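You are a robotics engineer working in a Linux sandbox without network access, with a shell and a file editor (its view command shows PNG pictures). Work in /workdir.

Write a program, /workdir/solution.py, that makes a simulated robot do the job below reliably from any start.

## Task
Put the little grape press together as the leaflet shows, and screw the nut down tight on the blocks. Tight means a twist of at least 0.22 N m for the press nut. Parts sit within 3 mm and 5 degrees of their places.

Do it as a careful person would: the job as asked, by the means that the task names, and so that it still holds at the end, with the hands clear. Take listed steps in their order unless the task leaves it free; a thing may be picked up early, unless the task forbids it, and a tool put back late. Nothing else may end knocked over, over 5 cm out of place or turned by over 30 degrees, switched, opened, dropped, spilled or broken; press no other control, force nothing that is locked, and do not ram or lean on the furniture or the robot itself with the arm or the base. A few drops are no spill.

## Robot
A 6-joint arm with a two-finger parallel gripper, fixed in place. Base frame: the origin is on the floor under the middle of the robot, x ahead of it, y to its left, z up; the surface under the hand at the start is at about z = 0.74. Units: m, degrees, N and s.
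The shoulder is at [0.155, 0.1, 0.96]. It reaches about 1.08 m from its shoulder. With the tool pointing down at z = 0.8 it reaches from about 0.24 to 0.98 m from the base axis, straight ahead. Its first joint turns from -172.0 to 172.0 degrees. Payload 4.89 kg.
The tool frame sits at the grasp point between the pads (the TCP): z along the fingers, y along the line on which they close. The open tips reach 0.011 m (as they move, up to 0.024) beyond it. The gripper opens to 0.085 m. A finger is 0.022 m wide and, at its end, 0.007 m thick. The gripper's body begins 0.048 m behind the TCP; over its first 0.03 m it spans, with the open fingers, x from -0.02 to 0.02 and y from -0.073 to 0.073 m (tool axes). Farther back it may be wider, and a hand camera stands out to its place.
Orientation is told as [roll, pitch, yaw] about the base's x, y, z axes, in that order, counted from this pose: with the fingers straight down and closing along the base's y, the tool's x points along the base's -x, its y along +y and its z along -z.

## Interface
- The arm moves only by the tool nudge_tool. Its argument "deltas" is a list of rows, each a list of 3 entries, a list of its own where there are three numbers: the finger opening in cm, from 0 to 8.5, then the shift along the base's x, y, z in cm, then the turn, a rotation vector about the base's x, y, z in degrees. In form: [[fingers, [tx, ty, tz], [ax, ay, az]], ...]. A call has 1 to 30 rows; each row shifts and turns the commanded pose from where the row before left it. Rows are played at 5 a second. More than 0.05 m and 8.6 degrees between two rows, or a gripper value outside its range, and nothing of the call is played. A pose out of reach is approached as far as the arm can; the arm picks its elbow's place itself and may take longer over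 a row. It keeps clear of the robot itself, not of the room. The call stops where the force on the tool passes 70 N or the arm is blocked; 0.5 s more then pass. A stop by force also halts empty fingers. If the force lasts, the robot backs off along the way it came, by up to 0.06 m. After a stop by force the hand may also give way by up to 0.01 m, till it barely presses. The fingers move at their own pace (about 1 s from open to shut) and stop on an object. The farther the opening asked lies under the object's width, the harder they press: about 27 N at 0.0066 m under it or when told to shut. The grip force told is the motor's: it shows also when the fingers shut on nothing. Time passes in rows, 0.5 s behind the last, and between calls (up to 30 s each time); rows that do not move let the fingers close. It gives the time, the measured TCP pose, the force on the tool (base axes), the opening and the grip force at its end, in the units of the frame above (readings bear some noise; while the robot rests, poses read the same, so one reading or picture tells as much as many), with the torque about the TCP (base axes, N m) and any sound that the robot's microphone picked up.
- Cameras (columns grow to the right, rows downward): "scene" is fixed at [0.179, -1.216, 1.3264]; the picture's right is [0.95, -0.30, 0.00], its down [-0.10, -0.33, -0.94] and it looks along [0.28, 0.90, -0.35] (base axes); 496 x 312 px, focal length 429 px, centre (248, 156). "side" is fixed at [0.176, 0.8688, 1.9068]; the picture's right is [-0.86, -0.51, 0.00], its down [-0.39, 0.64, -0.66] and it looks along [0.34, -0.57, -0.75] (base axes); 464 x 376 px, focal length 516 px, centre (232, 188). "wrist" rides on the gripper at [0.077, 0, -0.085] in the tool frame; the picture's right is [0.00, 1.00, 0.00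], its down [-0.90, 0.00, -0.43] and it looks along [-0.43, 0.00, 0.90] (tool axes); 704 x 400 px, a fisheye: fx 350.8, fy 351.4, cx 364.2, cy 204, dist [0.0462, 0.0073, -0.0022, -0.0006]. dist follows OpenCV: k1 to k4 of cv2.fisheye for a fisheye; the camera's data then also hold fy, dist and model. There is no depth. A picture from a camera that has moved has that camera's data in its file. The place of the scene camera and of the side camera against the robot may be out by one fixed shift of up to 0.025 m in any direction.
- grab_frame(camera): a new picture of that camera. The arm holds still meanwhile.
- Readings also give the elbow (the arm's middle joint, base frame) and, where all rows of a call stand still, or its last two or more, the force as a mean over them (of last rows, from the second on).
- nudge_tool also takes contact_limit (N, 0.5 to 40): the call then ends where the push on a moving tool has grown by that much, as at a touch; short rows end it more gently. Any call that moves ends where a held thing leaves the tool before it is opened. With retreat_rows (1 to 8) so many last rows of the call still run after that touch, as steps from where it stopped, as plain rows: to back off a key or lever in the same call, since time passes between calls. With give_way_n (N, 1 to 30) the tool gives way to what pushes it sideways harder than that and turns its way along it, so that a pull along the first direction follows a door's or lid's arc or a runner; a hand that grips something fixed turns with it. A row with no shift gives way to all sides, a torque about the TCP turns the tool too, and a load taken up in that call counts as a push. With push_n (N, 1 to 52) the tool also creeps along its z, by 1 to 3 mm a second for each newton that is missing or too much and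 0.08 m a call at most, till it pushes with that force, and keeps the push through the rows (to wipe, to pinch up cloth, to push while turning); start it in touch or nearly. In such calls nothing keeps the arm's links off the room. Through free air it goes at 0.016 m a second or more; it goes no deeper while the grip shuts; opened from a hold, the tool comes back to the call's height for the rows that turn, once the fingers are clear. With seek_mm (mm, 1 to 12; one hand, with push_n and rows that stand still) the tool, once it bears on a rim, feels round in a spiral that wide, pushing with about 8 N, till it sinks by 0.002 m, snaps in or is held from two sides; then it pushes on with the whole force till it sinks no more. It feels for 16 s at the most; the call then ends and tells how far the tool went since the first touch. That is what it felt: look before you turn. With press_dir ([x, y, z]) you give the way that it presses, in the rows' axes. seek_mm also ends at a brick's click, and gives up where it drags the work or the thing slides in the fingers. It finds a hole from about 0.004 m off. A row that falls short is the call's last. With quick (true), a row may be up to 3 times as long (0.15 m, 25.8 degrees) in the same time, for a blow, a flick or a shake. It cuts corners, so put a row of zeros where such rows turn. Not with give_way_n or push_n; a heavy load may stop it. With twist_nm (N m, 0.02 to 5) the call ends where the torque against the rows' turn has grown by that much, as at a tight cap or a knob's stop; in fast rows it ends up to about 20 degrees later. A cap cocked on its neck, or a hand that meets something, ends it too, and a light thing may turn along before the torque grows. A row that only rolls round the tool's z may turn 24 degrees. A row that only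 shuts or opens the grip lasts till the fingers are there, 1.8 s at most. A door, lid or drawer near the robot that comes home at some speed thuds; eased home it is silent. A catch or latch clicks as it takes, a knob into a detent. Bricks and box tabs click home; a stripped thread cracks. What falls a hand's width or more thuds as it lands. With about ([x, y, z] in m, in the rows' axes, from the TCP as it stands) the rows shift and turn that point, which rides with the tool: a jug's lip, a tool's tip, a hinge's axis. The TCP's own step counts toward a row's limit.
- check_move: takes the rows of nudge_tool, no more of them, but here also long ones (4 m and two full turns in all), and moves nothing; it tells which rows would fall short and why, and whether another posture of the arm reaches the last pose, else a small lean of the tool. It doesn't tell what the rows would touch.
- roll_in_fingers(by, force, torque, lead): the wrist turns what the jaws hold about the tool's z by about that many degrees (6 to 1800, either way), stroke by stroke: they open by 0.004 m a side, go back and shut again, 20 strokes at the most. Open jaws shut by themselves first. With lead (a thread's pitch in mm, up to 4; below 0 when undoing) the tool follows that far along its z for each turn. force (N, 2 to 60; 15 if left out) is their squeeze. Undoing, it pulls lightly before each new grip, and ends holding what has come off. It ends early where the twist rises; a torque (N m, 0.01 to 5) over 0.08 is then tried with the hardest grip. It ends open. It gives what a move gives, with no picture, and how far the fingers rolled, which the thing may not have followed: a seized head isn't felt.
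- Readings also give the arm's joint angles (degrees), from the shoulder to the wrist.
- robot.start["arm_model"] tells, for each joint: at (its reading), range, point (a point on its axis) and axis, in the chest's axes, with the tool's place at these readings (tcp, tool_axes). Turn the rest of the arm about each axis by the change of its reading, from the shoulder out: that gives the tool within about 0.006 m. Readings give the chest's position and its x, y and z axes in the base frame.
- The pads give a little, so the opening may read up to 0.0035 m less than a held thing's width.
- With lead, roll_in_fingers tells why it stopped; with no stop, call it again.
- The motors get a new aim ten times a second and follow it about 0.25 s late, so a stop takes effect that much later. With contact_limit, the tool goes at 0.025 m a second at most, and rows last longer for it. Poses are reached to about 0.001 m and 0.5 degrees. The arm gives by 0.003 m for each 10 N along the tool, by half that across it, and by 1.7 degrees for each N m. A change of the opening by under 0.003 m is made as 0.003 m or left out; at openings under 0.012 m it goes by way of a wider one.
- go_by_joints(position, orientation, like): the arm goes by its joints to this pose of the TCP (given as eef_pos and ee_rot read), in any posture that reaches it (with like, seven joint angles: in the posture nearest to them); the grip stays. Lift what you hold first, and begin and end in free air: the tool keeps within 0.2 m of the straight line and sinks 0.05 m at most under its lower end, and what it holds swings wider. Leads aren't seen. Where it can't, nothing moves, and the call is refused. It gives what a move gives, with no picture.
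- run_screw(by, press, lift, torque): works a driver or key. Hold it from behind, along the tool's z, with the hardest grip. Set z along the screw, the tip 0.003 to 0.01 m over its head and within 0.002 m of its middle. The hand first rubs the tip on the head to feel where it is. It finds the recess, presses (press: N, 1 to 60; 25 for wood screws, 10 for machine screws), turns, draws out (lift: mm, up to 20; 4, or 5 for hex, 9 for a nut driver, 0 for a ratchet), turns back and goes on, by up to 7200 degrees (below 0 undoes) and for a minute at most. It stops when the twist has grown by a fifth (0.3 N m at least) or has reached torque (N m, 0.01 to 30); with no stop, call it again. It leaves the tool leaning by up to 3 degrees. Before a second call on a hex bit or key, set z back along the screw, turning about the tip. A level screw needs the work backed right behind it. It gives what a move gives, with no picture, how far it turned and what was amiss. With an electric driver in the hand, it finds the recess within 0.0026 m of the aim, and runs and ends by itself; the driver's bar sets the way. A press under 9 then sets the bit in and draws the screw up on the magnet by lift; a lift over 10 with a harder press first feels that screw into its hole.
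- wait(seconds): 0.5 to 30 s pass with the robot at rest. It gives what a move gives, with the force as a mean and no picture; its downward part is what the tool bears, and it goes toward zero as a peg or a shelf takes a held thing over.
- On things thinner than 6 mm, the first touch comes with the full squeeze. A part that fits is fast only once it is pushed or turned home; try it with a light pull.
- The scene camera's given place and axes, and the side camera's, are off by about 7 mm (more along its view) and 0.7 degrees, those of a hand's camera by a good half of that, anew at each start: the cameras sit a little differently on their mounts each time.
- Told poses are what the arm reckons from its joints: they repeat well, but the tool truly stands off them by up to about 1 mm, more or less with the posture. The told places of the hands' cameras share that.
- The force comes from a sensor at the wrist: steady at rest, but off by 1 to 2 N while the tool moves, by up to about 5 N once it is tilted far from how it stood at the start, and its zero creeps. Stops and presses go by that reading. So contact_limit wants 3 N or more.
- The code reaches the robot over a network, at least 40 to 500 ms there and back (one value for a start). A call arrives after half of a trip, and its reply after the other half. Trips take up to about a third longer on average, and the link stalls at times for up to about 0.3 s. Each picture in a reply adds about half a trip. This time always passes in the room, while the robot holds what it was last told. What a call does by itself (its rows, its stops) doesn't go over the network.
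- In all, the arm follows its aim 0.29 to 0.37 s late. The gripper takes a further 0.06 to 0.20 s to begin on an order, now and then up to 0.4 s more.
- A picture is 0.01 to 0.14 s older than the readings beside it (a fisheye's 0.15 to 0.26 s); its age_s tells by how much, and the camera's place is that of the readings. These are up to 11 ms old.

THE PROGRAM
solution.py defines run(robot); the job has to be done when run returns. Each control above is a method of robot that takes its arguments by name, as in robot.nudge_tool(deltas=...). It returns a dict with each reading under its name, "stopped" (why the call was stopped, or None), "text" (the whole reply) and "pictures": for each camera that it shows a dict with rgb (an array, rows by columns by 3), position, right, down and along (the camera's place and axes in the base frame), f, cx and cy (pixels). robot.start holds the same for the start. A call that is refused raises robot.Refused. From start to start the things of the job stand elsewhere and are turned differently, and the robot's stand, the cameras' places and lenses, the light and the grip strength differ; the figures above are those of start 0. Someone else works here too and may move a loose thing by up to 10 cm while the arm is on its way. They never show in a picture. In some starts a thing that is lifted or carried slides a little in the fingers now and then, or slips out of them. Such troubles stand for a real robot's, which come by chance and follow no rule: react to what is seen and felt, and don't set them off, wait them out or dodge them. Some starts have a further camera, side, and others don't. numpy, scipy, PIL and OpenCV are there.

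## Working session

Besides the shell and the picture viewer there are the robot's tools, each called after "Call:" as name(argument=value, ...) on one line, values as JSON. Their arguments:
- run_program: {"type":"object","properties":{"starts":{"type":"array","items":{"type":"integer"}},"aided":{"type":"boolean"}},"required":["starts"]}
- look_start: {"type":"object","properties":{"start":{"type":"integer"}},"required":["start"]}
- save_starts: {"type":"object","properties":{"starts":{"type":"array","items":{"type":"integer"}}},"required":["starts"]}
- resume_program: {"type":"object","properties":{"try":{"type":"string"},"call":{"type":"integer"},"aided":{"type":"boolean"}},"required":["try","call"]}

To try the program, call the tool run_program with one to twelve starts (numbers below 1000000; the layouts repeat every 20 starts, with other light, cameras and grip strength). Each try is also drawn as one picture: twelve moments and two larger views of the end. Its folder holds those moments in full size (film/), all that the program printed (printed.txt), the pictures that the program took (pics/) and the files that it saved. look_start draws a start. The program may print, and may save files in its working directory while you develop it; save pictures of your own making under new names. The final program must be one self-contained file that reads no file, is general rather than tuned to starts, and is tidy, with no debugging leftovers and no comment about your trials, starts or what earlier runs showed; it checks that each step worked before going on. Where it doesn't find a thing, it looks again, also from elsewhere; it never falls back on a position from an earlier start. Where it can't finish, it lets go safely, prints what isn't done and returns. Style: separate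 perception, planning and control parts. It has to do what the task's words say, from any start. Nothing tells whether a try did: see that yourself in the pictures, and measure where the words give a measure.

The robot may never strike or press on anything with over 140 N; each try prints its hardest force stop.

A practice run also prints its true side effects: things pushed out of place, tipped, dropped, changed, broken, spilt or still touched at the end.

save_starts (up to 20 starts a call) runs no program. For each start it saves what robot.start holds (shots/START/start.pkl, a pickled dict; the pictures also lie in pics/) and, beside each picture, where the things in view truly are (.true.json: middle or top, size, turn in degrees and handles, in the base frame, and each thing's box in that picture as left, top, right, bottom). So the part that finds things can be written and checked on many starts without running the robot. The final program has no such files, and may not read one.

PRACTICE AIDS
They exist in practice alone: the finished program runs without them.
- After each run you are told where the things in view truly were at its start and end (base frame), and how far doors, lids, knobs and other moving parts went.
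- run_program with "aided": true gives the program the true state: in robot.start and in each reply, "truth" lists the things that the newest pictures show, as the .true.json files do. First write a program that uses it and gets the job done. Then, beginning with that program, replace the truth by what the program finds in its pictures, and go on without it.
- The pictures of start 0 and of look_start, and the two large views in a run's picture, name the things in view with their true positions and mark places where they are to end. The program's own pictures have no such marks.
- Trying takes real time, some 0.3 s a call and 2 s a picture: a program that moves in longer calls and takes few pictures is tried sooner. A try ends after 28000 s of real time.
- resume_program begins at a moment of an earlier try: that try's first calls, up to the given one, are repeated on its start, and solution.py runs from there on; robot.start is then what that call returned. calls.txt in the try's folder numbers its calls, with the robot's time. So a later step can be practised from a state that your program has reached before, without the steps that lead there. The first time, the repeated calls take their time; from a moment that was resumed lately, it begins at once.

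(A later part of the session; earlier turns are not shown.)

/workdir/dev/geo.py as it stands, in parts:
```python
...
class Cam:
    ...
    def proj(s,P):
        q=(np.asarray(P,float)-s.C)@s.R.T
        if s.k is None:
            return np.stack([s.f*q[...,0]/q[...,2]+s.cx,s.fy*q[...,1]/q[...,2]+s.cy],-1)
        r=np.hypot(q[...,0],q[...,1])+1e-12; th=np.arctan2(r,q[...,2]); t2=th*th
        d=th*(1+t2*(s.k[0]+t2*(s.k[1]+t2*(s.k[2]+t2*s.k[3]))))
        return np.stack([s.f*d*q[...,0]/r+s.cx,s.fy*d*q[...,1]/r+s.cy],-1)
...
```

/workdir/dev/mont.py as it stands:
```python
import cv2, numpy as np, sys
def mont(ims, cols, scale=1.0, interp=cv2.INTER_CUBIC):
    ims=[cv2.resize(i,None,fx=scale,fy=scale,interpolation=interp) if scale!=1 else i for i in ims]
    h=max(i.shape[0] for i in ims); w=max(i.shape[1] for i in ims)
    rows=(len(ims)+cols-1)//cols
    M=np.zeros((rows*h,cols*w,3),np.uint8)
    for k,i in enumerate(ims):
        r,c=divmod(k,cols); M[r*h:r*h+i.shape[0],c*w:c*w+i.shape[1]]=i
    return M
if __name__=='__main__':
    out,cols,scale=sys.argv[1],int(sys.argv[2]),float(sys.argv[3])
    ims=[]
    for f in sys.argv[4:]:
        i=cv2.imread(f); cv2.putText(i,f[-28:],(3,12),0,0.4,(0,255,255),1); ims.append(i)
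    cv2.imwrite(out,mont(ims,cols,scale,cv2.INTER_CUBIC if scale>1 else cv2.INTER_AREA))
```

View /workdir/tmp/a.png

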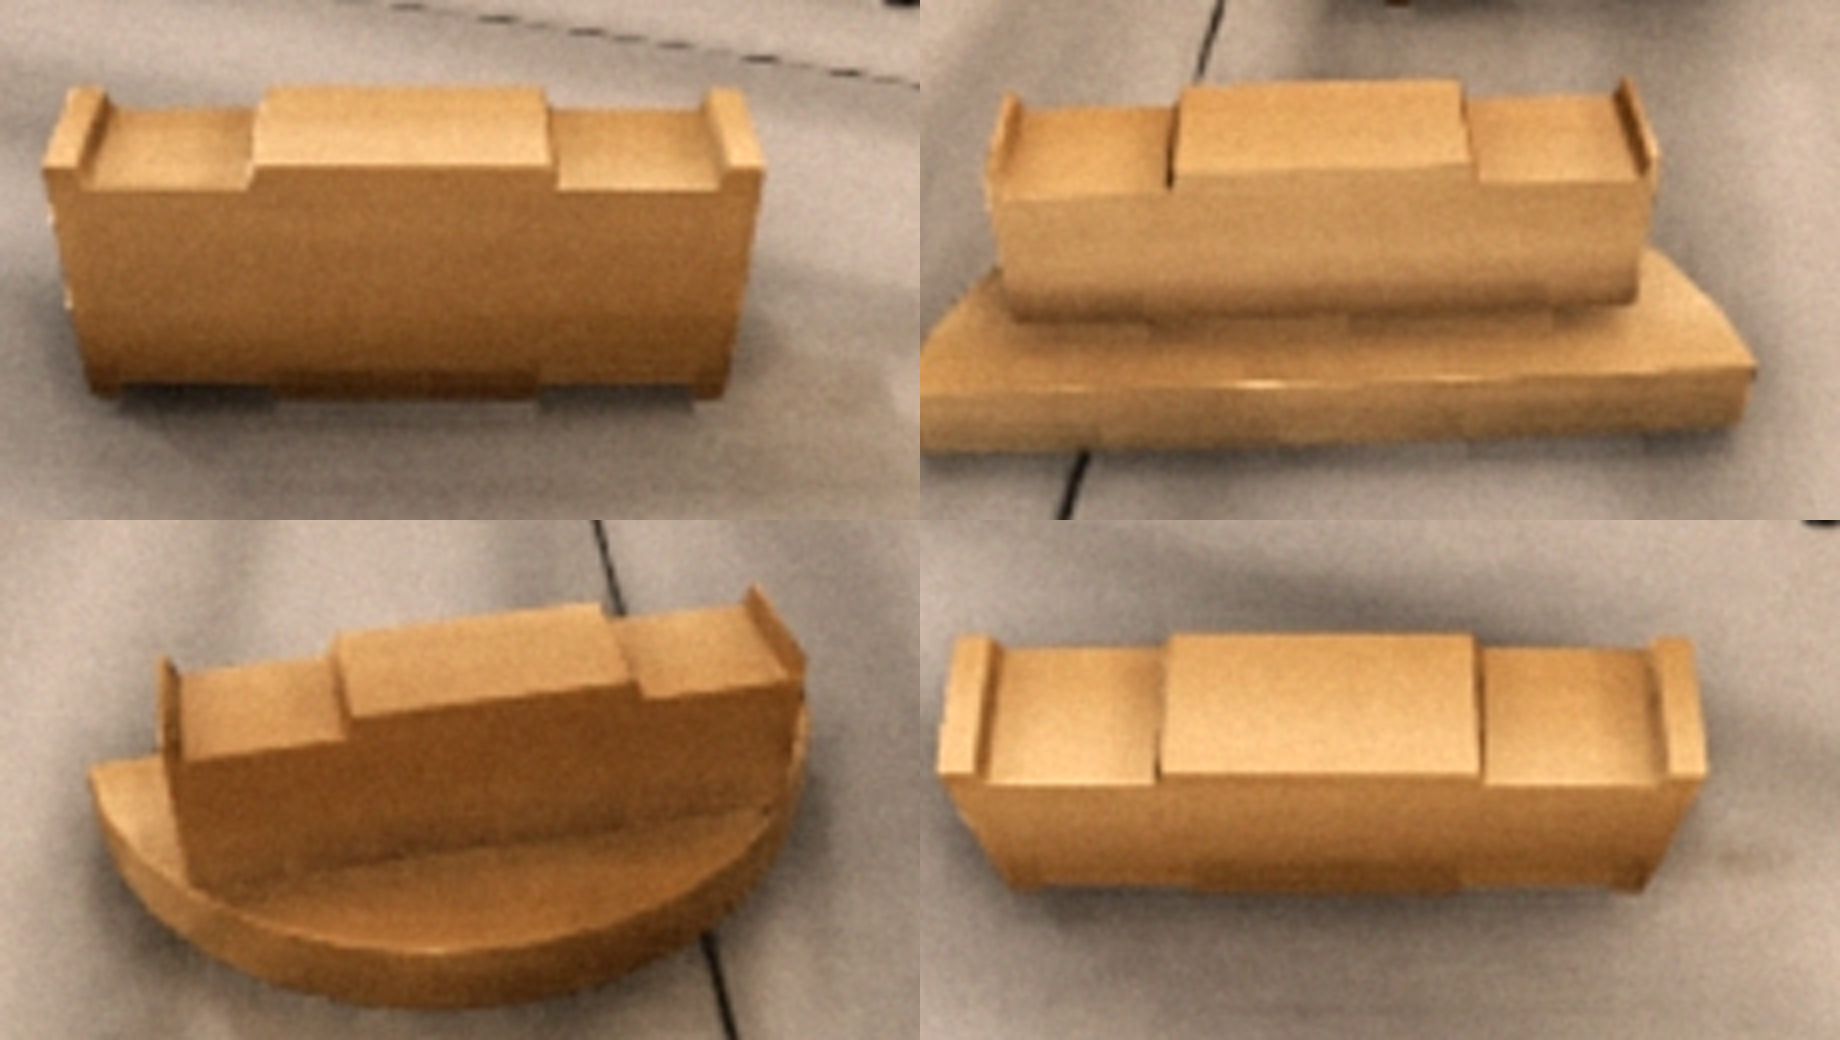

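View /workdir/tmp/b.png

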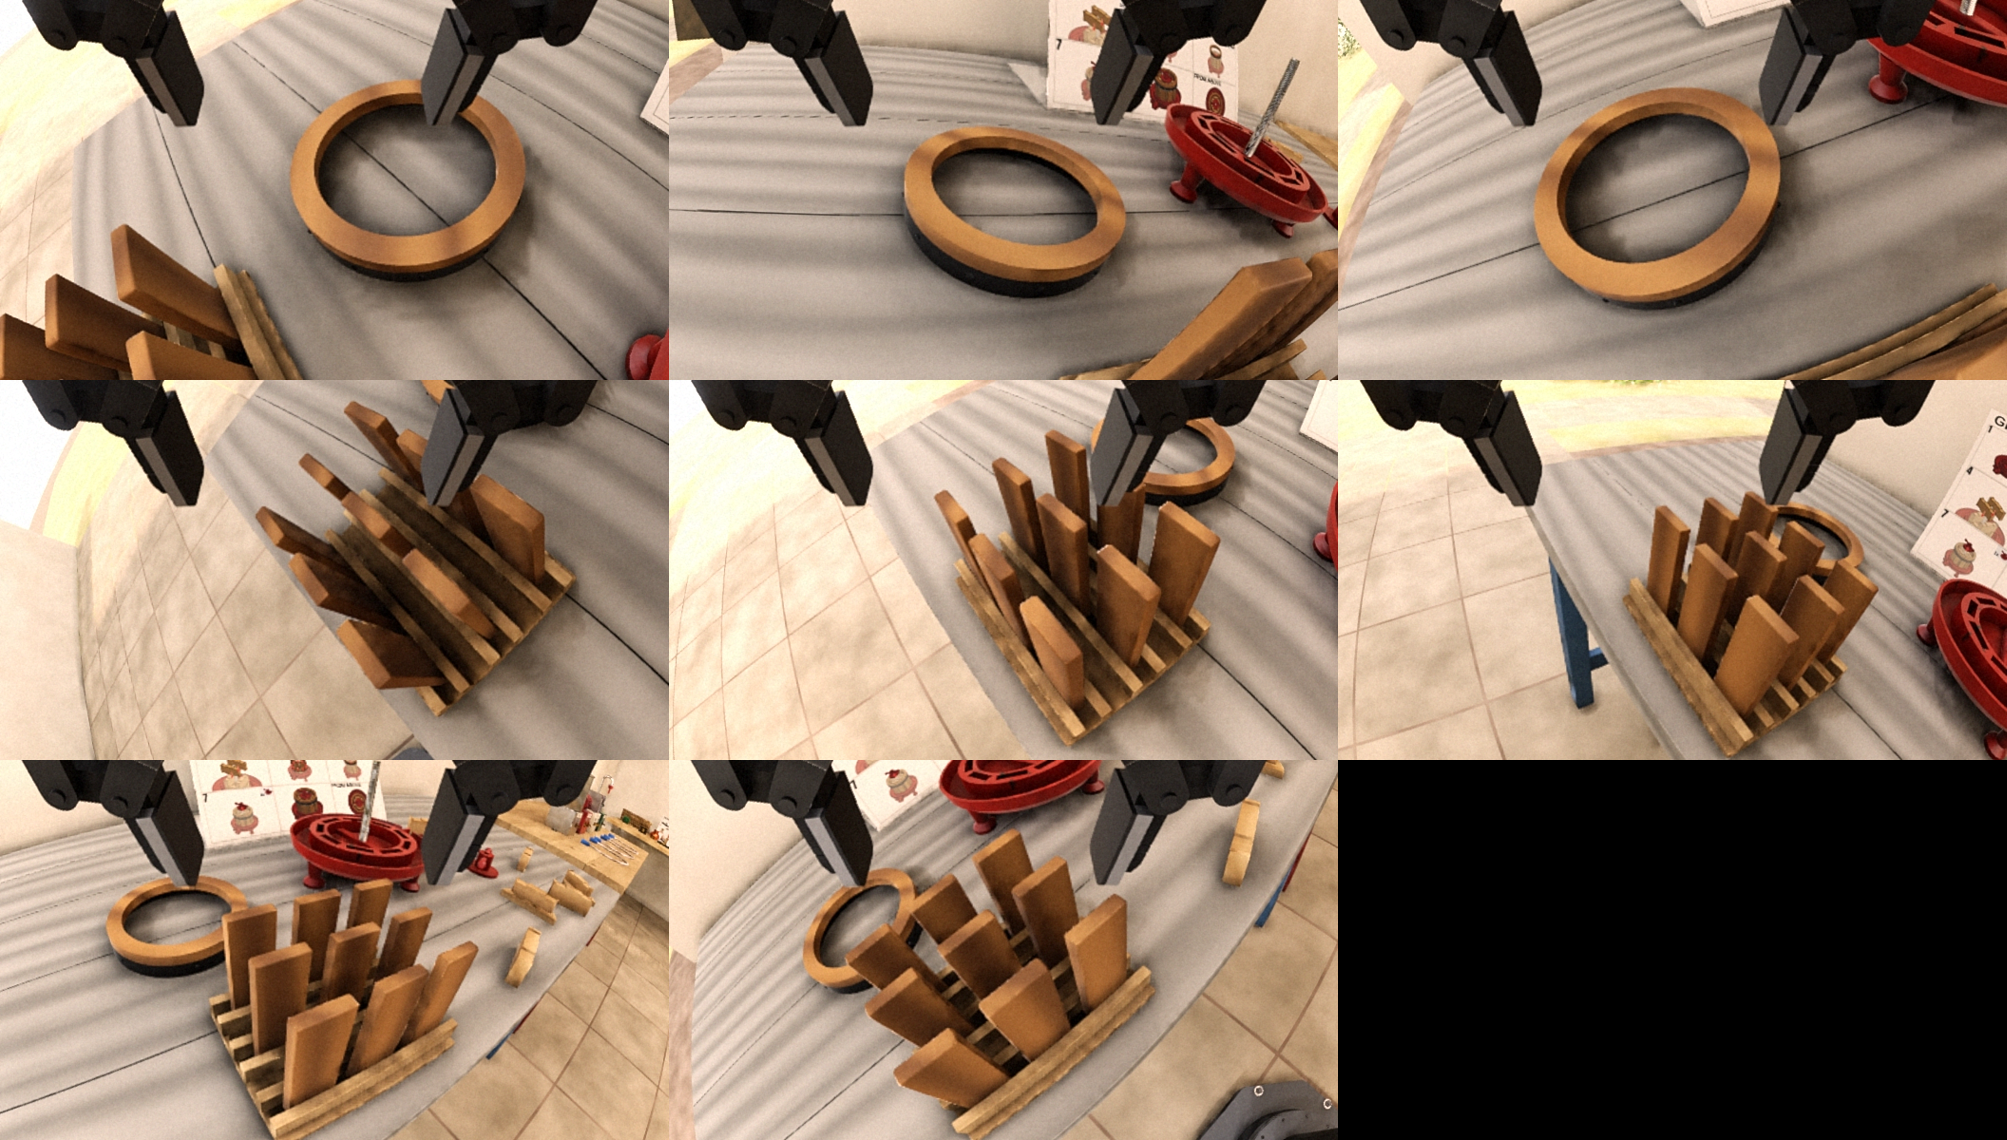

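```bash
cd /workdir; cat > dev/ortho.py <<'E'
import sys; sys.path.insert(0,'dev')
from geo import *
from mont import mont
def ortho(cam,c,yaw,z,half,res=0.00025,grid=0.01):
    n=int(2*half/res); u=(np.arange(n)-n/2+.5)*res
    X,Y=np.meshgrid(u,-u); a=np.radians(yaw)
    P=np.stack([c[0]+X*np.cos(a)-Y*np.sin(a),c[1]+X*np.sin(a)+Y*np.cos(a),np.full_like(X,z)],-1)
    uv=cam.proj(P).astype(np.float32)
    im=cv2.remap(np.ascontiguousarray(cam.rgb[:,:,::-1]),uv[...,0],uv[...,1],cv2.INTER_CUBIC)
    if grid:
        for g in np.arange(-int(half/grid),int(half/grid)+1):
            for h in np.arange(-int(half/grid),int(half/grid)+1):
                cv2.circle(im,(int(n/2+g*grid/res),int(n/2+h*grid/res)),2 if (g%5==0 and h%5==0) else 1,(0,255,0) if (g and h) else (255,255,0),-1)
    return im
E
python3 -c "
import sys; sys.path.insert(0,'dev')
from ortho import *
import pickle
S=pickle.load(open('runs/003_start3/shots.pkl','rb')); C=[Cam(s) for s in S]
# heights by photo-consistency of the slot ring
c=np.array([0.729,0.006])+0.013*np.array([-np.sin(np.radians(4)),np.cos(np.radians(4))])
for z in np.arange(0.785,0.815,0.002):
    I=np.array([ortho(C[i],c,4,z,0.085,0.001,0)[...,2].astype(float) for i in (14,15,16,17,18,19,20)])
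    u=(np.arange(170)-84.5);r=np.hypot(*np.meshgrid(u,u));m=(r>60)&(r<78)
    J=I[:,m]; print(round(z,3),np.corrcoef(J).mean().round(3))
cv2.imwrite('tmp/a.png',mont([ortho(C[i],c,4,0.799,0.12,0.00025) for i in (15,17)],2))
"
```

```text
0.785 0.136
0.787 0.138
0.789 0.145
0.791 0.152
0.793 0.156
0.795 0.161
0.797 0.171
0.799 0.205
0.801 0.278
0.803 0.373
0.805 0.432
0.807 0.408
0.809 0.321
0.811 0.228
0.813 0.168
```

View /workdir/tmp/a.png

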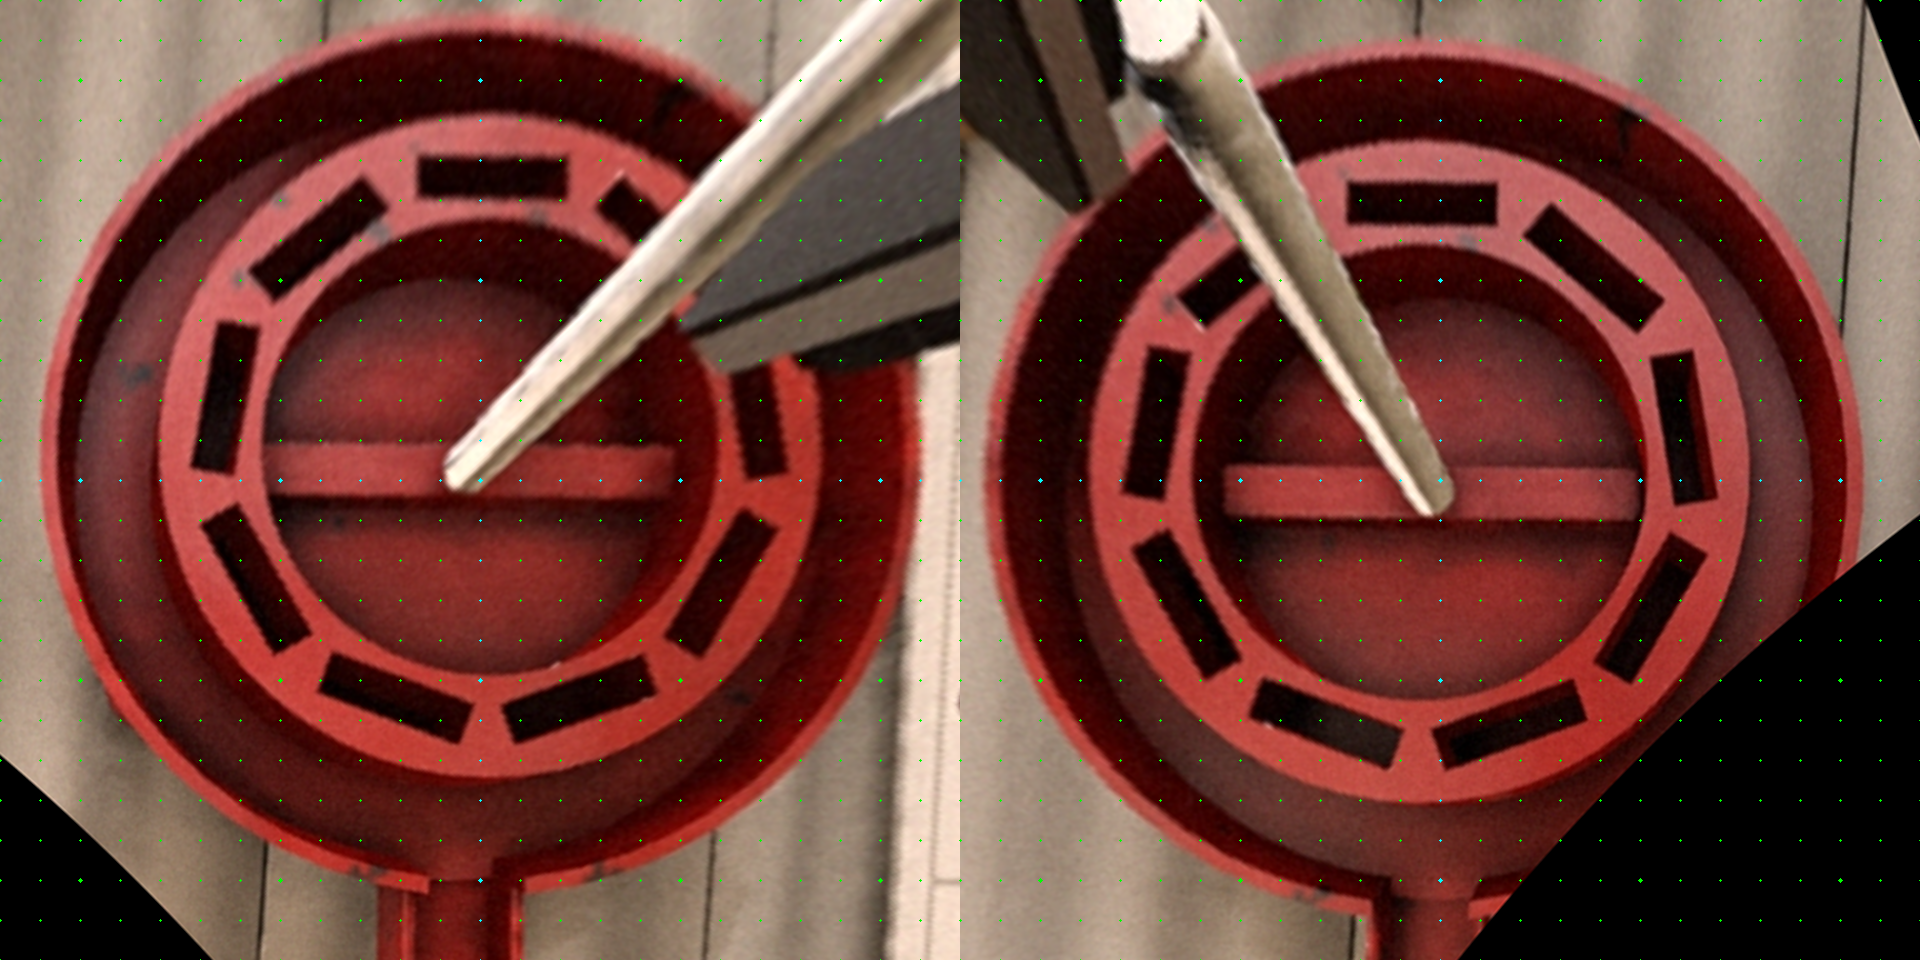

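```bash
cd /workdir; mkdir -p src; cat > src/a_geometry.py <<'E'
"""Assemble the little grape press as its leaflet shows and screw the nut down.

The file has five parts: geometry, models of the parts, perception, planning and control.
Lengths are in metres and angles in degrees unless a name says otherwise.
"""
import itertools

import cv2
import numpy as np
from scipy import ndimage
from scipy.spatial.transform import Rotation

MM = 0.001


# ======================================================================================
# Geometry
# ======================================================================================

def shift(x=0.0, y=0.0, z=0.0):
    pose = np.eye(4)
    pose[:3, 3] = x, y, z
    return pose


def turn(axis, degrees):
    pose = np.eye(4)
    pose[:3, :3] = Rotation.from_euler(axis, degrees, degrees=True).as_matrix()
    return pose


def upright(x, y, z, yaw=0.0):
    return shift(x, y, z) @ turn("z", yaw)


def twist(vector):
    """The pose for three shifts and a rotation vector in radians."""
    pose = shift(*vector[:3])
    pose[:3, :3] = Rotation.from_rotvec(vector[3:]).as_matrix()
    return pose


def untwist(pose):
    return np.concatenate([pose[:3, 3], Rotation.from_matrix(pose[:3, :3]).as_rotvec()])


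def inverse(pose):
    result = np.eye(4)
    result[:3, :3] = pose[:3, :3].T
    result[:3, 3] = -pose[:3, :3].T @ pose[:3, 3]
    return result


def apply(pose, points):
    return np.asarray(points, float) @ pose[:3, :3].T + pose[:3, 3]


def unit(vectors):
    return vectors / (np.linalg.norm(vectors, axis=-1, keepdims=True) + 1e-12)


def wrap(degrees, period=360.0):
    return (degrees + period / 2) % period - period / 2


def yaw_of(pose):
    return float(np.degrees(np.arctan2(pose[1, 0], pose[0, 0])))


def tilt_of(pose):
    return float(np.degrees(np.arccos(np.clip(pose[2, 2], -1, 1))))


def gap(first, second):
    """Distance and angle between two poses."""
    difference = untwist(inverse(first) @ second)
    return float(np.linalg.norm(difference[:3])), float(np.degrees(np.linalg.norm(difference[3:])))


class Solid:
    """A box in its own frame, which may be turned down to a cylinder and bored along its z."""

    def __init__(self, low, high, colour, frame=None, outer=None, inner=None):
        self.low, self.high = np.array(low, float), np.array(high, float)
        self.colour, self.outer, self.inner = colour, outer, inner
        self.frame = np.eye(4) if frame is None else frame
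        self.into = inverse(self.frame)

    @staticmethod
    def _within_radius(eye, rays, radius):
        a = rays[:, 0] ** 2 + rays[:, 1] ** 2 + 1e-15
        b = rays[:, :2] @ eye[:2]
        square = b * b - a * (eye[:2] @ eye[:2] - radius * radius)
        root = np.sqrt(np.maximum(square, 0))
        return np.where(square > 0, (-b - root) / a, np.inf), np.where(square > 0, (-b + root) / a, -np.inf)

    def hit(self, eye, rays, grow=0.0):
        """How far each ray from the eye goes till it enters the solid (inf if it misses)."""
        eye, rays = apply(self.into, eye), rays @ self.into[:3, :3].T
        slope = 1.0 / np.where(np.abs(rays) < 1e-12, 1e-12, rays)
        first, second = (self.low - grow - eye) * slope, (self.high + grow - eye) * slope
        enter, leave = np.minimum(first, second).max(1), np.maximum(first, second).min(1)
        if self.outer:
            near, far = self._within_radius(eye, rays, self.outer + grow)
            enter, leave = np.maximum(enter, near), np.minimum(leave, far)
        if self.inner:
            near, far = self._within_radius(eye, rays, self.inner - grow)
            enter = np.where((enter > near) & (enter < far), far, enter)
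        return np.where((enter < leave) & (enter > 0), enter, np.inf)

    def distance(self, points):
        """Signed distance of points from the solid (a lower bound near rounded corners)."""
        points = apply(self.into, points)
        beyond = np.maximum(self.low - points, points - self.high)
        if self.outer:
            radius = np.hypot(points[:, 0], points[:, 1])
            radial = np.maximum(radius - self.outer, (self.inner or -1.0) - radius)
            beyond = np.stack([np.maximum(radial, beyond[:, :2].max(1)), beyond[:, 2]], 1)
        return np.linalg.norm(np.maximum(beyond, 0), axis=1) + np.minimum(beyond.max(1), 0)


class Shape:
    """A rigid thing: solids that hide and collide, and points along the edges that pictures show."""

    SPACING = 2.0 * MM

    def __init__(self, name):
        self.name = name
        self.solids, self.balls = [], []
        self.points, self.tangents = np.zeros((0, 3)), np.zeros((0, 3))

    def box(self, low, high, colour, frame=None):
        self.solids.append(Solid(low, high, colour, frame))

    def tube(self, outer, bottom, top, colour, inner=None, frame=None):
        self.solids.append(Solid((-outer, -outer, bottom), (outer, outer, top), colour, frame, outer, inner))

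    def _add(self, points, tangents, frame):
        frame = np.eye(4) if frame is None else frame
        self.points = np.vstack([self.points, apply(frame, points)])
        self.tangents = np.vstack([self.tangents, tangents @ frame[:3, :3].T])

    def line(self, start, end, frame=None):
        start, end = np.array(start, float), np.array(end, float)
        length = np.linalg.norm(end - start)
        count = max(1, int(round(length / self.SPACING - 1.03)))
        along = ((np.arange(count) + 1) / (count + 1))[:, None]
        self._add(start + along * (end - start), np.tile((end - start) / length, (count, 1)), frame)

    def loop(self, corners, frame=None):
        for start, end in zip(corners, list(corners[1:]) + [corners[0]]):
            self.line(start, end, frame)

    def rectangle(self, half_x, half_y, z, frame=None):
        self.loop([(-half_x, -half_y, z), (half_x, -half_y, z), (half_x, half_y, z), (-half_x, half_y, z)], frame)

    def arc(self, radius, z, count, start=0.0, end=360.0):
        angle = np.radians(start + (np.arange(count) + 0.5) / count * (end - start))
        cos, sin = np.cos(angle), np.sin(angle)
        self._add(np.stack([radius * cos, radius * sin, np.full(count, z)], 1),
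                  np.stack([-sin, cos, np.zeros(count)], 1), None)

    def edges(self, eye):
        """Edge points and their directions, with the outlines of balls as seen from the eye."""
        points, tangents = [self.points], [self.tangents]
        angle = np.linspace(0, 2 * np.pi, 16, endpoint=False)[:, None]
        for centre, radius in self.balls:
            sight = unit(centre - eye)
            across = unit(np.cross(sight, (1.0, 0.013, 0.0)))
            spokes = np.cos(angle) * across + np.sin(angle) * np.cross(sight, across)
            points.append(centre + radius * spokes)
            tangents.append(np.cross(sight, spokes))
        return np.vstack(points), np.vstack(tangents)

    def bounds(self):
        corners = [apply(solid.frame, list(itertools.product(*zip(solid.low, solid.high)))) for solid in self.solids]
        return np.vstack(corners).min(0), np.vstack(corners).max(0)


class Thing:
    """A shape at a pose."""

    def __init__(self, shape, pose):
        self.shape, self.pose = shape, np.array(pose)

    @property
    def place(self):
        return self.pose[:3, 3]

    def distance(self, points):
        points = apply(inverse(self.pose), points)
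        return np.min([solid.distance(points) for solid in self.shape.solids], axis=0)


def cast(things, eye, rays, grow=0.0):
    """Follow rays into a set of things: the distance to the first hit and the colour met there."""
    depth, colour = np.full(len(rays), np.inf), np.zeros(len(rays), int)
    for thing in things:
        into = inverse(thing.pose)
        local_eye, local_rays = apply(into, eye), rays @ into[:3, :3].T
        for solid in thing.shape.solids:
            reach = solid.hit(local_eye, local_rays, grow)
            nearer = reach < depth
            depth[nearer], colour[nearer] = reach[nearer], solid.colour
    return depth, colour
E
cat > dev/meas.py <<'E'
"""offline measuring of the parts: free shape parameters"""
import sys,pickle
exec(open('/workdir/src/a_geometry.py').read())
sys.path.insert(0,'/workdir/dev')
from geo import Cam
from mont import mont
def mk_block(p):
    s=Shape('block'); L,W,H,a,b,d=[p[k]*MM for k in ('bL','bW','bH','na','nb','nd')]
    prof=[(-L,H),(-b,H),(-b,H-d),(-a,H-d),(-a,H),(a,H),(a,H-d),(b,H-d),(b,H),(L,H)]
    prof+=[(x,H-z) for x,z in prof[::-1]]
    for y in(-W,W): s.loop([(x,y,z) for x,z in prof])
    for x,z in prof: s.line((x,-W,z),(x,W,z))
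    s.box((-L,-W,d),(L,W,H-d),1)
    for x0,x1 in((-L,-b),(-a,a),(b,L)): s.box((x0,-W,0),(x1,W,H),1)
    return s
def mk_board(p):
    s=Shape('board'); R,Y0,T,L,W,YC,H,a,b,d=[p[k]*MM for k in ('hR','hY0','hT','hL','hW','hYC','hH','na','nb','nd')]
    prof=[(-L,T),(-L,H),(-b,H),(-b,H-d),(-a,H-d),(-a,H),(a,H),(a,H-d),(b,H-d),(b,H),(L,H),(L,T)]
    for y in(YC-W,YC+W): s.loop([(x,y,z) for x,z in prof])
    for x,z in prof: s.line((x,YC-W,z),(x,YC+W,z))
    s.box((-L,YC-W,0),(L,YC+W,H-d),1)
    for x0,x1 in((-L,-b),(-a,a),(b,L)): s.box((x0,YC-W,T),(x1,YC+W,H),1)
    s.solids.append(Solid((-R,Y0,0),(R,R,T),1,None,R))
    X=np.sqrt(R*R-Y0*Y0); a0=np.degrees(np.arcsin(Y0/R))
    for z in(0,T): s.arc(R,z,70,a0,180-a0); s.line((-X,Y0,z),(X,Y0,z))
    for x in(-X,X): s.line((x,Y0,0),(x,Y0,T))
    return s
def mk_press(p):
    s=Shape('press'); g=lambda *k:[p[i]*MM for i in k]
    ZR,RI,RO,RS,SX,SY,ZF,ZB,RB,PO,PI,ZP=g('ZR','RI','RO','RS','SX','SY','ZF','ZB','RB','PO','PI','ZP')
    for k in range(9): s.rectangle(SX,SY,ZR,turn('z',40*k)@shift(0,RS,0))
    s.arc(RI,ZR,120); s.arc(RO,ZR,120); s.arc(RI,ZF,60)
    s.arc(PO,ZP,150,-80,260); s.arc(PI,ZP,150,-80,260)
    for y in(-RB,RB): s.line((-RI+.002,y,ZB),(RI-.002,y,ZB))
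    s.tube(RO,.03,ZR,2,RI); s.tube(PO,.03,ZP,2,PI); s.tube(PO,.03,ZF,2); s.box((-RI,-RB,.03),(RI,RB,ZB),2)
    s.tube(.0055,.04,.173,3)
    return s
def mk_hoop(p):
    s=Shape('hoop'); RO,RI,H,H1,BO,BI=[p[k]*MM for k in('oRO','oRI','oH','oH1','oBO','oBI')]
    for z in(H,H1): s.arc(RO,z,120); s.arc(RI,z,120)
    s.arc(BO,0,120); s.arc(BI,0,120)
    s.tube(RO,H1,H,1,RI); s.tube(BO,0,H1,4,BI)
    return s
def mk_nut(p):
    s=Shape('nut'); RF,TF,RH,H,RB,XB,ZB,RBall=[p[k]*MM for k in('nRF','nTF','nRH','nH','nRB','nXB','nZB','nBall')]
    s.arc(RF,0,60); s.arc(RF,TF,60); s.arc(RH,H,40); s.arc(RH,TF,30); s.arc(RB,H,20)
    s.tube(RF,0,TF,2); s.tube(RH,0,H,2)
    s.tube(.004,-XB,XB,2,frame=shift(0,0,ZB)@turn('y',90))
    for x in(-XB,XB): s.balls.append((np.array([x,0,ZB]),RBall)); s.tube(RBall*.7,ZB-RBall*.7,ZB+RBall*.7,2,frame=shift(x,0,0))
    return s
def mk_staves(p):
    s=Shape('staves'); X,Y,Z,DX,DY=[p[k]*MM for k in('sX','sY','sZ','sDX','sDY')]
    for i in(-1,0,1):
        for j in(-1,0,1):
            f=shift(i*DX,j*DY,0); s.rectangle(X,Y,Z,f); s.box((-X,-Y,0),(X,Y,Z),1,f)
            for x in(-X,X):
                for y in(-Y,Y): s.line((x,y,Z),(x,y,Z-.041),f)
    return s
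def mk_pads(p,width=0.0853):
    s=Shape('pads'); X,Y,T,Z1,Z0=[p[k]*MM for k in('pX','pY','pT','pZ1','pZ0')]
    for sg in(1,-1):
        a,b=sg*Y,sg*(Y+T)
        s.box((-X,min(a,b),Z0),(X,max(a,b),Z1),4)
        s.line((X,a,Z0),(X,a,Z1)); s.line((X,b,Z0),(X,b,Z1)); s.line((-X,a,Z0),(-X,a,Z1)); s.line((X,a,Z1),(-X,a,Z1)); s.line((X,a,Z1),(X,b,Z1))
    return s
def mk_hand():
    s=Shape('hand')
    for sg in(1,-1):
        s.box((-.013,min(sg*.041,sg*.056),-.03),(.013,max(sg*.041,sg*.056),.013),4)
        s.box((-.022,min(sg*.035,sg*.075),-.07),(.022,max(sg*.035,sg*.075),-.022),4)
    return s
MK=dict(block=mk_block,board=mk_board,press=mk_press,hoop=mk_hoop,nut=mk_nut,staves=mk_staves,pads=mk_pads)
PAR=dict(bL=43,bW=9,bH=38,na=17.8,nb=38.2,nd=3,hR=54,hY0=7,hT=10,hL=40,hW=9,hYC=28,hH=36,
 ZR=65,RI=55,RO=80,RS=66,SX=18.5,SY=5.5,ZF=45,ZB=51,RB=6.3,PO=109,PI=105,ZP=62,
 oRO=77,oRI=58,oH=24,oH1=14,oBO=76,oBI=73,nRF=33,nTF=5,nRH=14,nH=36,nRB=5.5,nXB=43,nZB=29,nBall=7,
 sX=18,sY=5,sZ=108,sDX=52,sDY=45,pX=11,pY=42.6,pT=7,pZ1=11,pZ0=-26)
_a=np.array([-0.4311,0,0.9023]);_a/=np.linalg.norm(_a)
MOUNT=np.eye(4); MOUNT[:3,0]=(0,1,0); MOUNT[:3,2]=_a; MOUNT[:3,1]=np.cross(_a,(0,1,0)); MOUNT[:3,3]=(.077,0,-.0838)
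class V:
    def __init__(s,p):
        s.c=Cam(p); T=np.eye(4); T[:3,:3]=s.c.R.T; T[:3,3]=s.c.C; s.told=T; s.tool=T@inverse(MOUNT); s.err=np.zeros(6)
        s.img=cv2.GaussianBlur(p['rgb'].astype(np.float32),(0,0),.6); s.rgb=p['rgb']; s.tag=p.get('tag')
    def set(s,dC):
        s.T=s.told@twist(dC)@twist(s.err); s.c.C=s.T[:3,3]; s.c.R=s.T[:3,:3].T; s.tool=s.told@twist(dC)@twist(s.err)@inverse(twist(dC))@inverse(MOUNT)
def search(v,th,occ,L):
    eye=v.T[:3,3]; P,Tg=th.shape.edges(apply(inverse(th.pose),eye)); P=apply(th.pose,P); Tg=Tg@th.pose[:3,:3].T
    d=np.linalg.norm(P-eye,axis=1); rays=(P-eye)/d[:,None]
    ok=cast(occ,eye,rays,-.0003)[0]>d
    uv=v.c.proj(P); t=v.c.proj(P+Tg*1e-4)-uv; sc=np.linalg.norm(t,axis=1)/1e-4*d/350; t=unit(t); n=np.stack([-t[:,1],t[:,0]],1)
    ok&=(uv[:,0]>L+2)&(uv[:,0]<701-L)&(uv[:,1]>L+2)&(uv[:,1]<397-L)&(sc>.25)&(d<.36)
    idx=np.where(ok)[0]
    if len(idx)==0: return idx,uv[idx],n[idx]
    uv,t,n=uv[idx],t[idx],n[idx]
    o=np.arange(-L-1,L+1.01,.5); prof=0
    for a in(-1.5,0,1.5):
        g=(uv[:,None]+o[None,:,None]*n[:,None]+a*t[:,None]).astype(np.float32)
        prof=prof+cv2.remap(v.img,g[...,0],g[...,1],cv2.INTER_CUBIC)/3
    G=np.linalg.norm(prof[:,2:]-prof[:,:-2],axis=2); o=o[1:-1]
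    pk=(G[:,1:-1]>G[:,:-2])&(G[:,1:-1]>=G[:,2:])&(G[:,1:-1]>5)
    S=pk*np.sqrt(G[:,1:-1])*np.exp(-.5*(o[1:-1]/L)**2*2); k=S.argmax(1)+1; r=np.arange(len(k)); good=S.max(1)>0
    a,b,c=G[r,k-1],G[r,k],G[r,k+1]; off=o[k]+.5*.5*(a-c)/(a-2*b+c-1e-9)
    return idx[good],(uv+off[:,None]*n)[good],n[good]
def solve(views,items,par,free,dC,Ls,verbose=True,verr=True,fixcam=False):
    "items: list of [kind,pose or None(hand),views idx]"
    hand=mk_hand()
    for L in Ls:
        shapes={k:MK[k](par) for k in set(i[0] for i in items)}
        dsh={}
        for f in free:
            q=dict(par); q[f]+=1e-3
            for k in shapes:
                s2=MK[k](q)
                if s2.points.shape==shapes[k].points.shape and (not np.allclose(s2.points,shapes[k].points,atol=1e-10,rtol=0) or any(abs(a[1]-b[1])+abs(a[0]-b[0]).sum()>0 for a,b in zip(s2.balls,shapes[k].balls))): dsh[f,k]=s2
        N=6+3*len(items)+len(free)+6*len(views); H=np.zeros((N,N)); b=np.zeros(N); stats={}
        for vi,v in enumerate(views):
            v.set(dC); world=[Thing(shapes[k],T) for k,T,_ in items if T is not None]; v.marks=[]
            for ii,(k,T,vs) in enumerate(items):
                if vs is not None and vi not in vs: continue
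                th=Thing(shapes[k],v.tool if T is None else T)
                idx,q,n=search(v,th,[th] if T is None else world+[Thing(hand,v.tool)],L)
                if len(idx)<5: continue
                eye=apply(inverse(th.pose),v.T[:3,3]); Pl=th.shape.edges(eye)[0][idx]; P=apply(th.pose,Pl); uv=v.c.proj(P)
                r=((uv-q)*n).sum(1); g=np.stack([((v.c.proj(P+e*1e-6)-uv)*n).sum(1)/1e-6 for e in np.eye(3)],1)
                J=np.zeros((len(r),N)); R=v.T[:3,:3]; Jc=-np.hstack([g@R,np.cross(P-v.T[:3,3],g)@R]); J[:,:6]=Jc
                if T is not None:
                    J[:,6+3*ii:8+3*ii]=g[:,:2]; J[:,8+3*ii]=np.cross(P-T[:3,3],g)[:,2]; o=6+3*len(items)+len(free)+6*vi; J[:,o:o+6]=Jc
                for fi,f in enumerate(free):
                    if (f,k) in dsh: J[:,6+3*len(items)+fi]=(((dsh[f,k].edges(eye)[0][idx]-Pl)@th.pose[:3,:3].T)*g).sum(1)/1e-3
                w=1/(1+(r/max(.4,L/5))**2)**1.5/(1.0**2)
                H+=J.T@(J*w[:,None]); b+=J.T@(w*r); stats.setdefault(k,[]).extend(r); v.marks.append((uv,q,r))
        pr=np.zeros(N); x=np.zeros(N); pr[:6]=1/np.array([.004]*3+[.008]*3)**2*(1e8 if fixcam else 1); x[:6]=0 if fixcam else dC; pr[6:6+3*len(items)]=1e2; pr[6+3*len(items):]=1/.7**2
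        for vi,v in enumerate(views):
            o=6+3*len(items)+len(free)+6*vi; pr[o:o+6]=1/np.array([.0002]*3+[.0005]*3)**2*(1 if verr else 1e4); x[o:o+6]=v.err
        dx=-np.linalg.solve(H+np.diag(pr),b+pr*x); dC=dC+dx[:6]
        for ii,it in enumerate(items):
            if it[1] is not None: T=it[1]; it[1]=upright(T[0,3]+dx[6+3*ii],T[1,3]+dx[7+3*ii],T[2,3],yaw_of(T)+np.degrees(dx[8+3*ii]))
        for fi,f in enumerate(free): par[f]+=dx[6+3*len(items)+fi]
        for vi,v in enumerate(views): o=6+3*len(items)+len(free)+6*vi; v.err=v.err+dx[o:o+6]
    if verbose:
        print('dC',(dC[:3]*1e3).round(2),np.degrees(dC[3:]).round(2),{k:(len(r),round(float(np.median(np.abs(r))),2)) for k,r in stats.items()})
        print({f:round(float(par[f]),2) for f in free})
        print([(k,T[:2,3].round(4).tolist(),round(yaw_of(T),2)) for k,T,_ in items if T is not None])
    return dC
def draw(v,sc=3,box=None):
    im=cv2.resize(v.rgb[:,:,::-1],None,fx=sc,fy=sc,interpolation=cv2.INTER_CUBIC)
    for uv,q,r in v.marks:
        for p,e in zip(uv,r): cv2.circle(im,tuple(int(round((c+.5)*sc-.5)) for c in p),1,(0,255,0) if abs(e)<.7 else (255,0,255),-1)
    if box: im=im[box[1]*sc:box[3]*sc,box[0]*sc:box[2]*sc]
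    return im
E
cat > tmp/m1.py <<'E'
exec(open('/workdir/dev/meas.py').read())
S=pickle.load(open('runs/003_start3/shots.pkl','rb')); views=[V(s) for s in S]
st=pickle.load(open('shots/3/start.pkl','rb'))
for s in S[:3]:
    v=V(s); T=np.eye(4); T[:3,:3]=Rotation.from_euler('xyz',s['ee_rot'],degrees=True).as_matrix()@np.diag([-1,1,-1]); T[:3,3]=s['eef_pos']; print((inverse(T)@v.told).round(4)[:3].ravel())
items=[['press',upright(.729,.006,.74,4)@shift(0,.013,0),range(14,21)],['block',upright(.457,-.023,.74,106),range(6,10)],['board',upright(.526,-.214,.74,-173)@shift(0,-.0305,0),range(0,6)]]
par=dict(PAR); dC=solve(views,items,par,[],np.zeros(6),[10,10,8,6,6,4,4],verr=False)
cv2.imwrite('tmp/a.png',mont([draw(views[i],2,(100,0,600,400)) for i in (1,7,15,17)],2))
pickle.dump((items,par,dC),open('tmp/m1.pkl','wb'))
E
python3 tmp/m1.py
```

```text
[-1.300e-03 -9.015e-01 -4.328e-01  7.680e-02  1.000e+00 -1.300e-03
 -3.000e-04  1.000e-04 -3.000e-04 -4.328e-01  9.015e-01 -8.410e-02]
[-2.400e-03 -9.037e-01 -4.282e-01  7.670e-02  1.000e+00 -2.900e-03
  4.000e-04 -1.000e-04 -1.600e-03 -4.282e-01  9.037e-01 -8.360e-02]
[-3.000e-04 -9.029e-01 -4.299e-01  7.710e-02  1.000e+00  2.000e-04
 -1.000e-03  2.000e-04  1.000e-03 -4.299e-01  9.029e-01 -8.370e-02]
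dC [ 3.42 -0.59 -0.21] [-0.04 -1.57  0.56] {'board': (1806, 1.54), 'block': (665, 0.85), 'press': (6397, 0.96)}
{}
[('press', [0.7286, 0.019], 2.47), ('block', [0.4586, -0.0244], 104.99), ('board', [0.5229, -0.1835], -172.69)]
```

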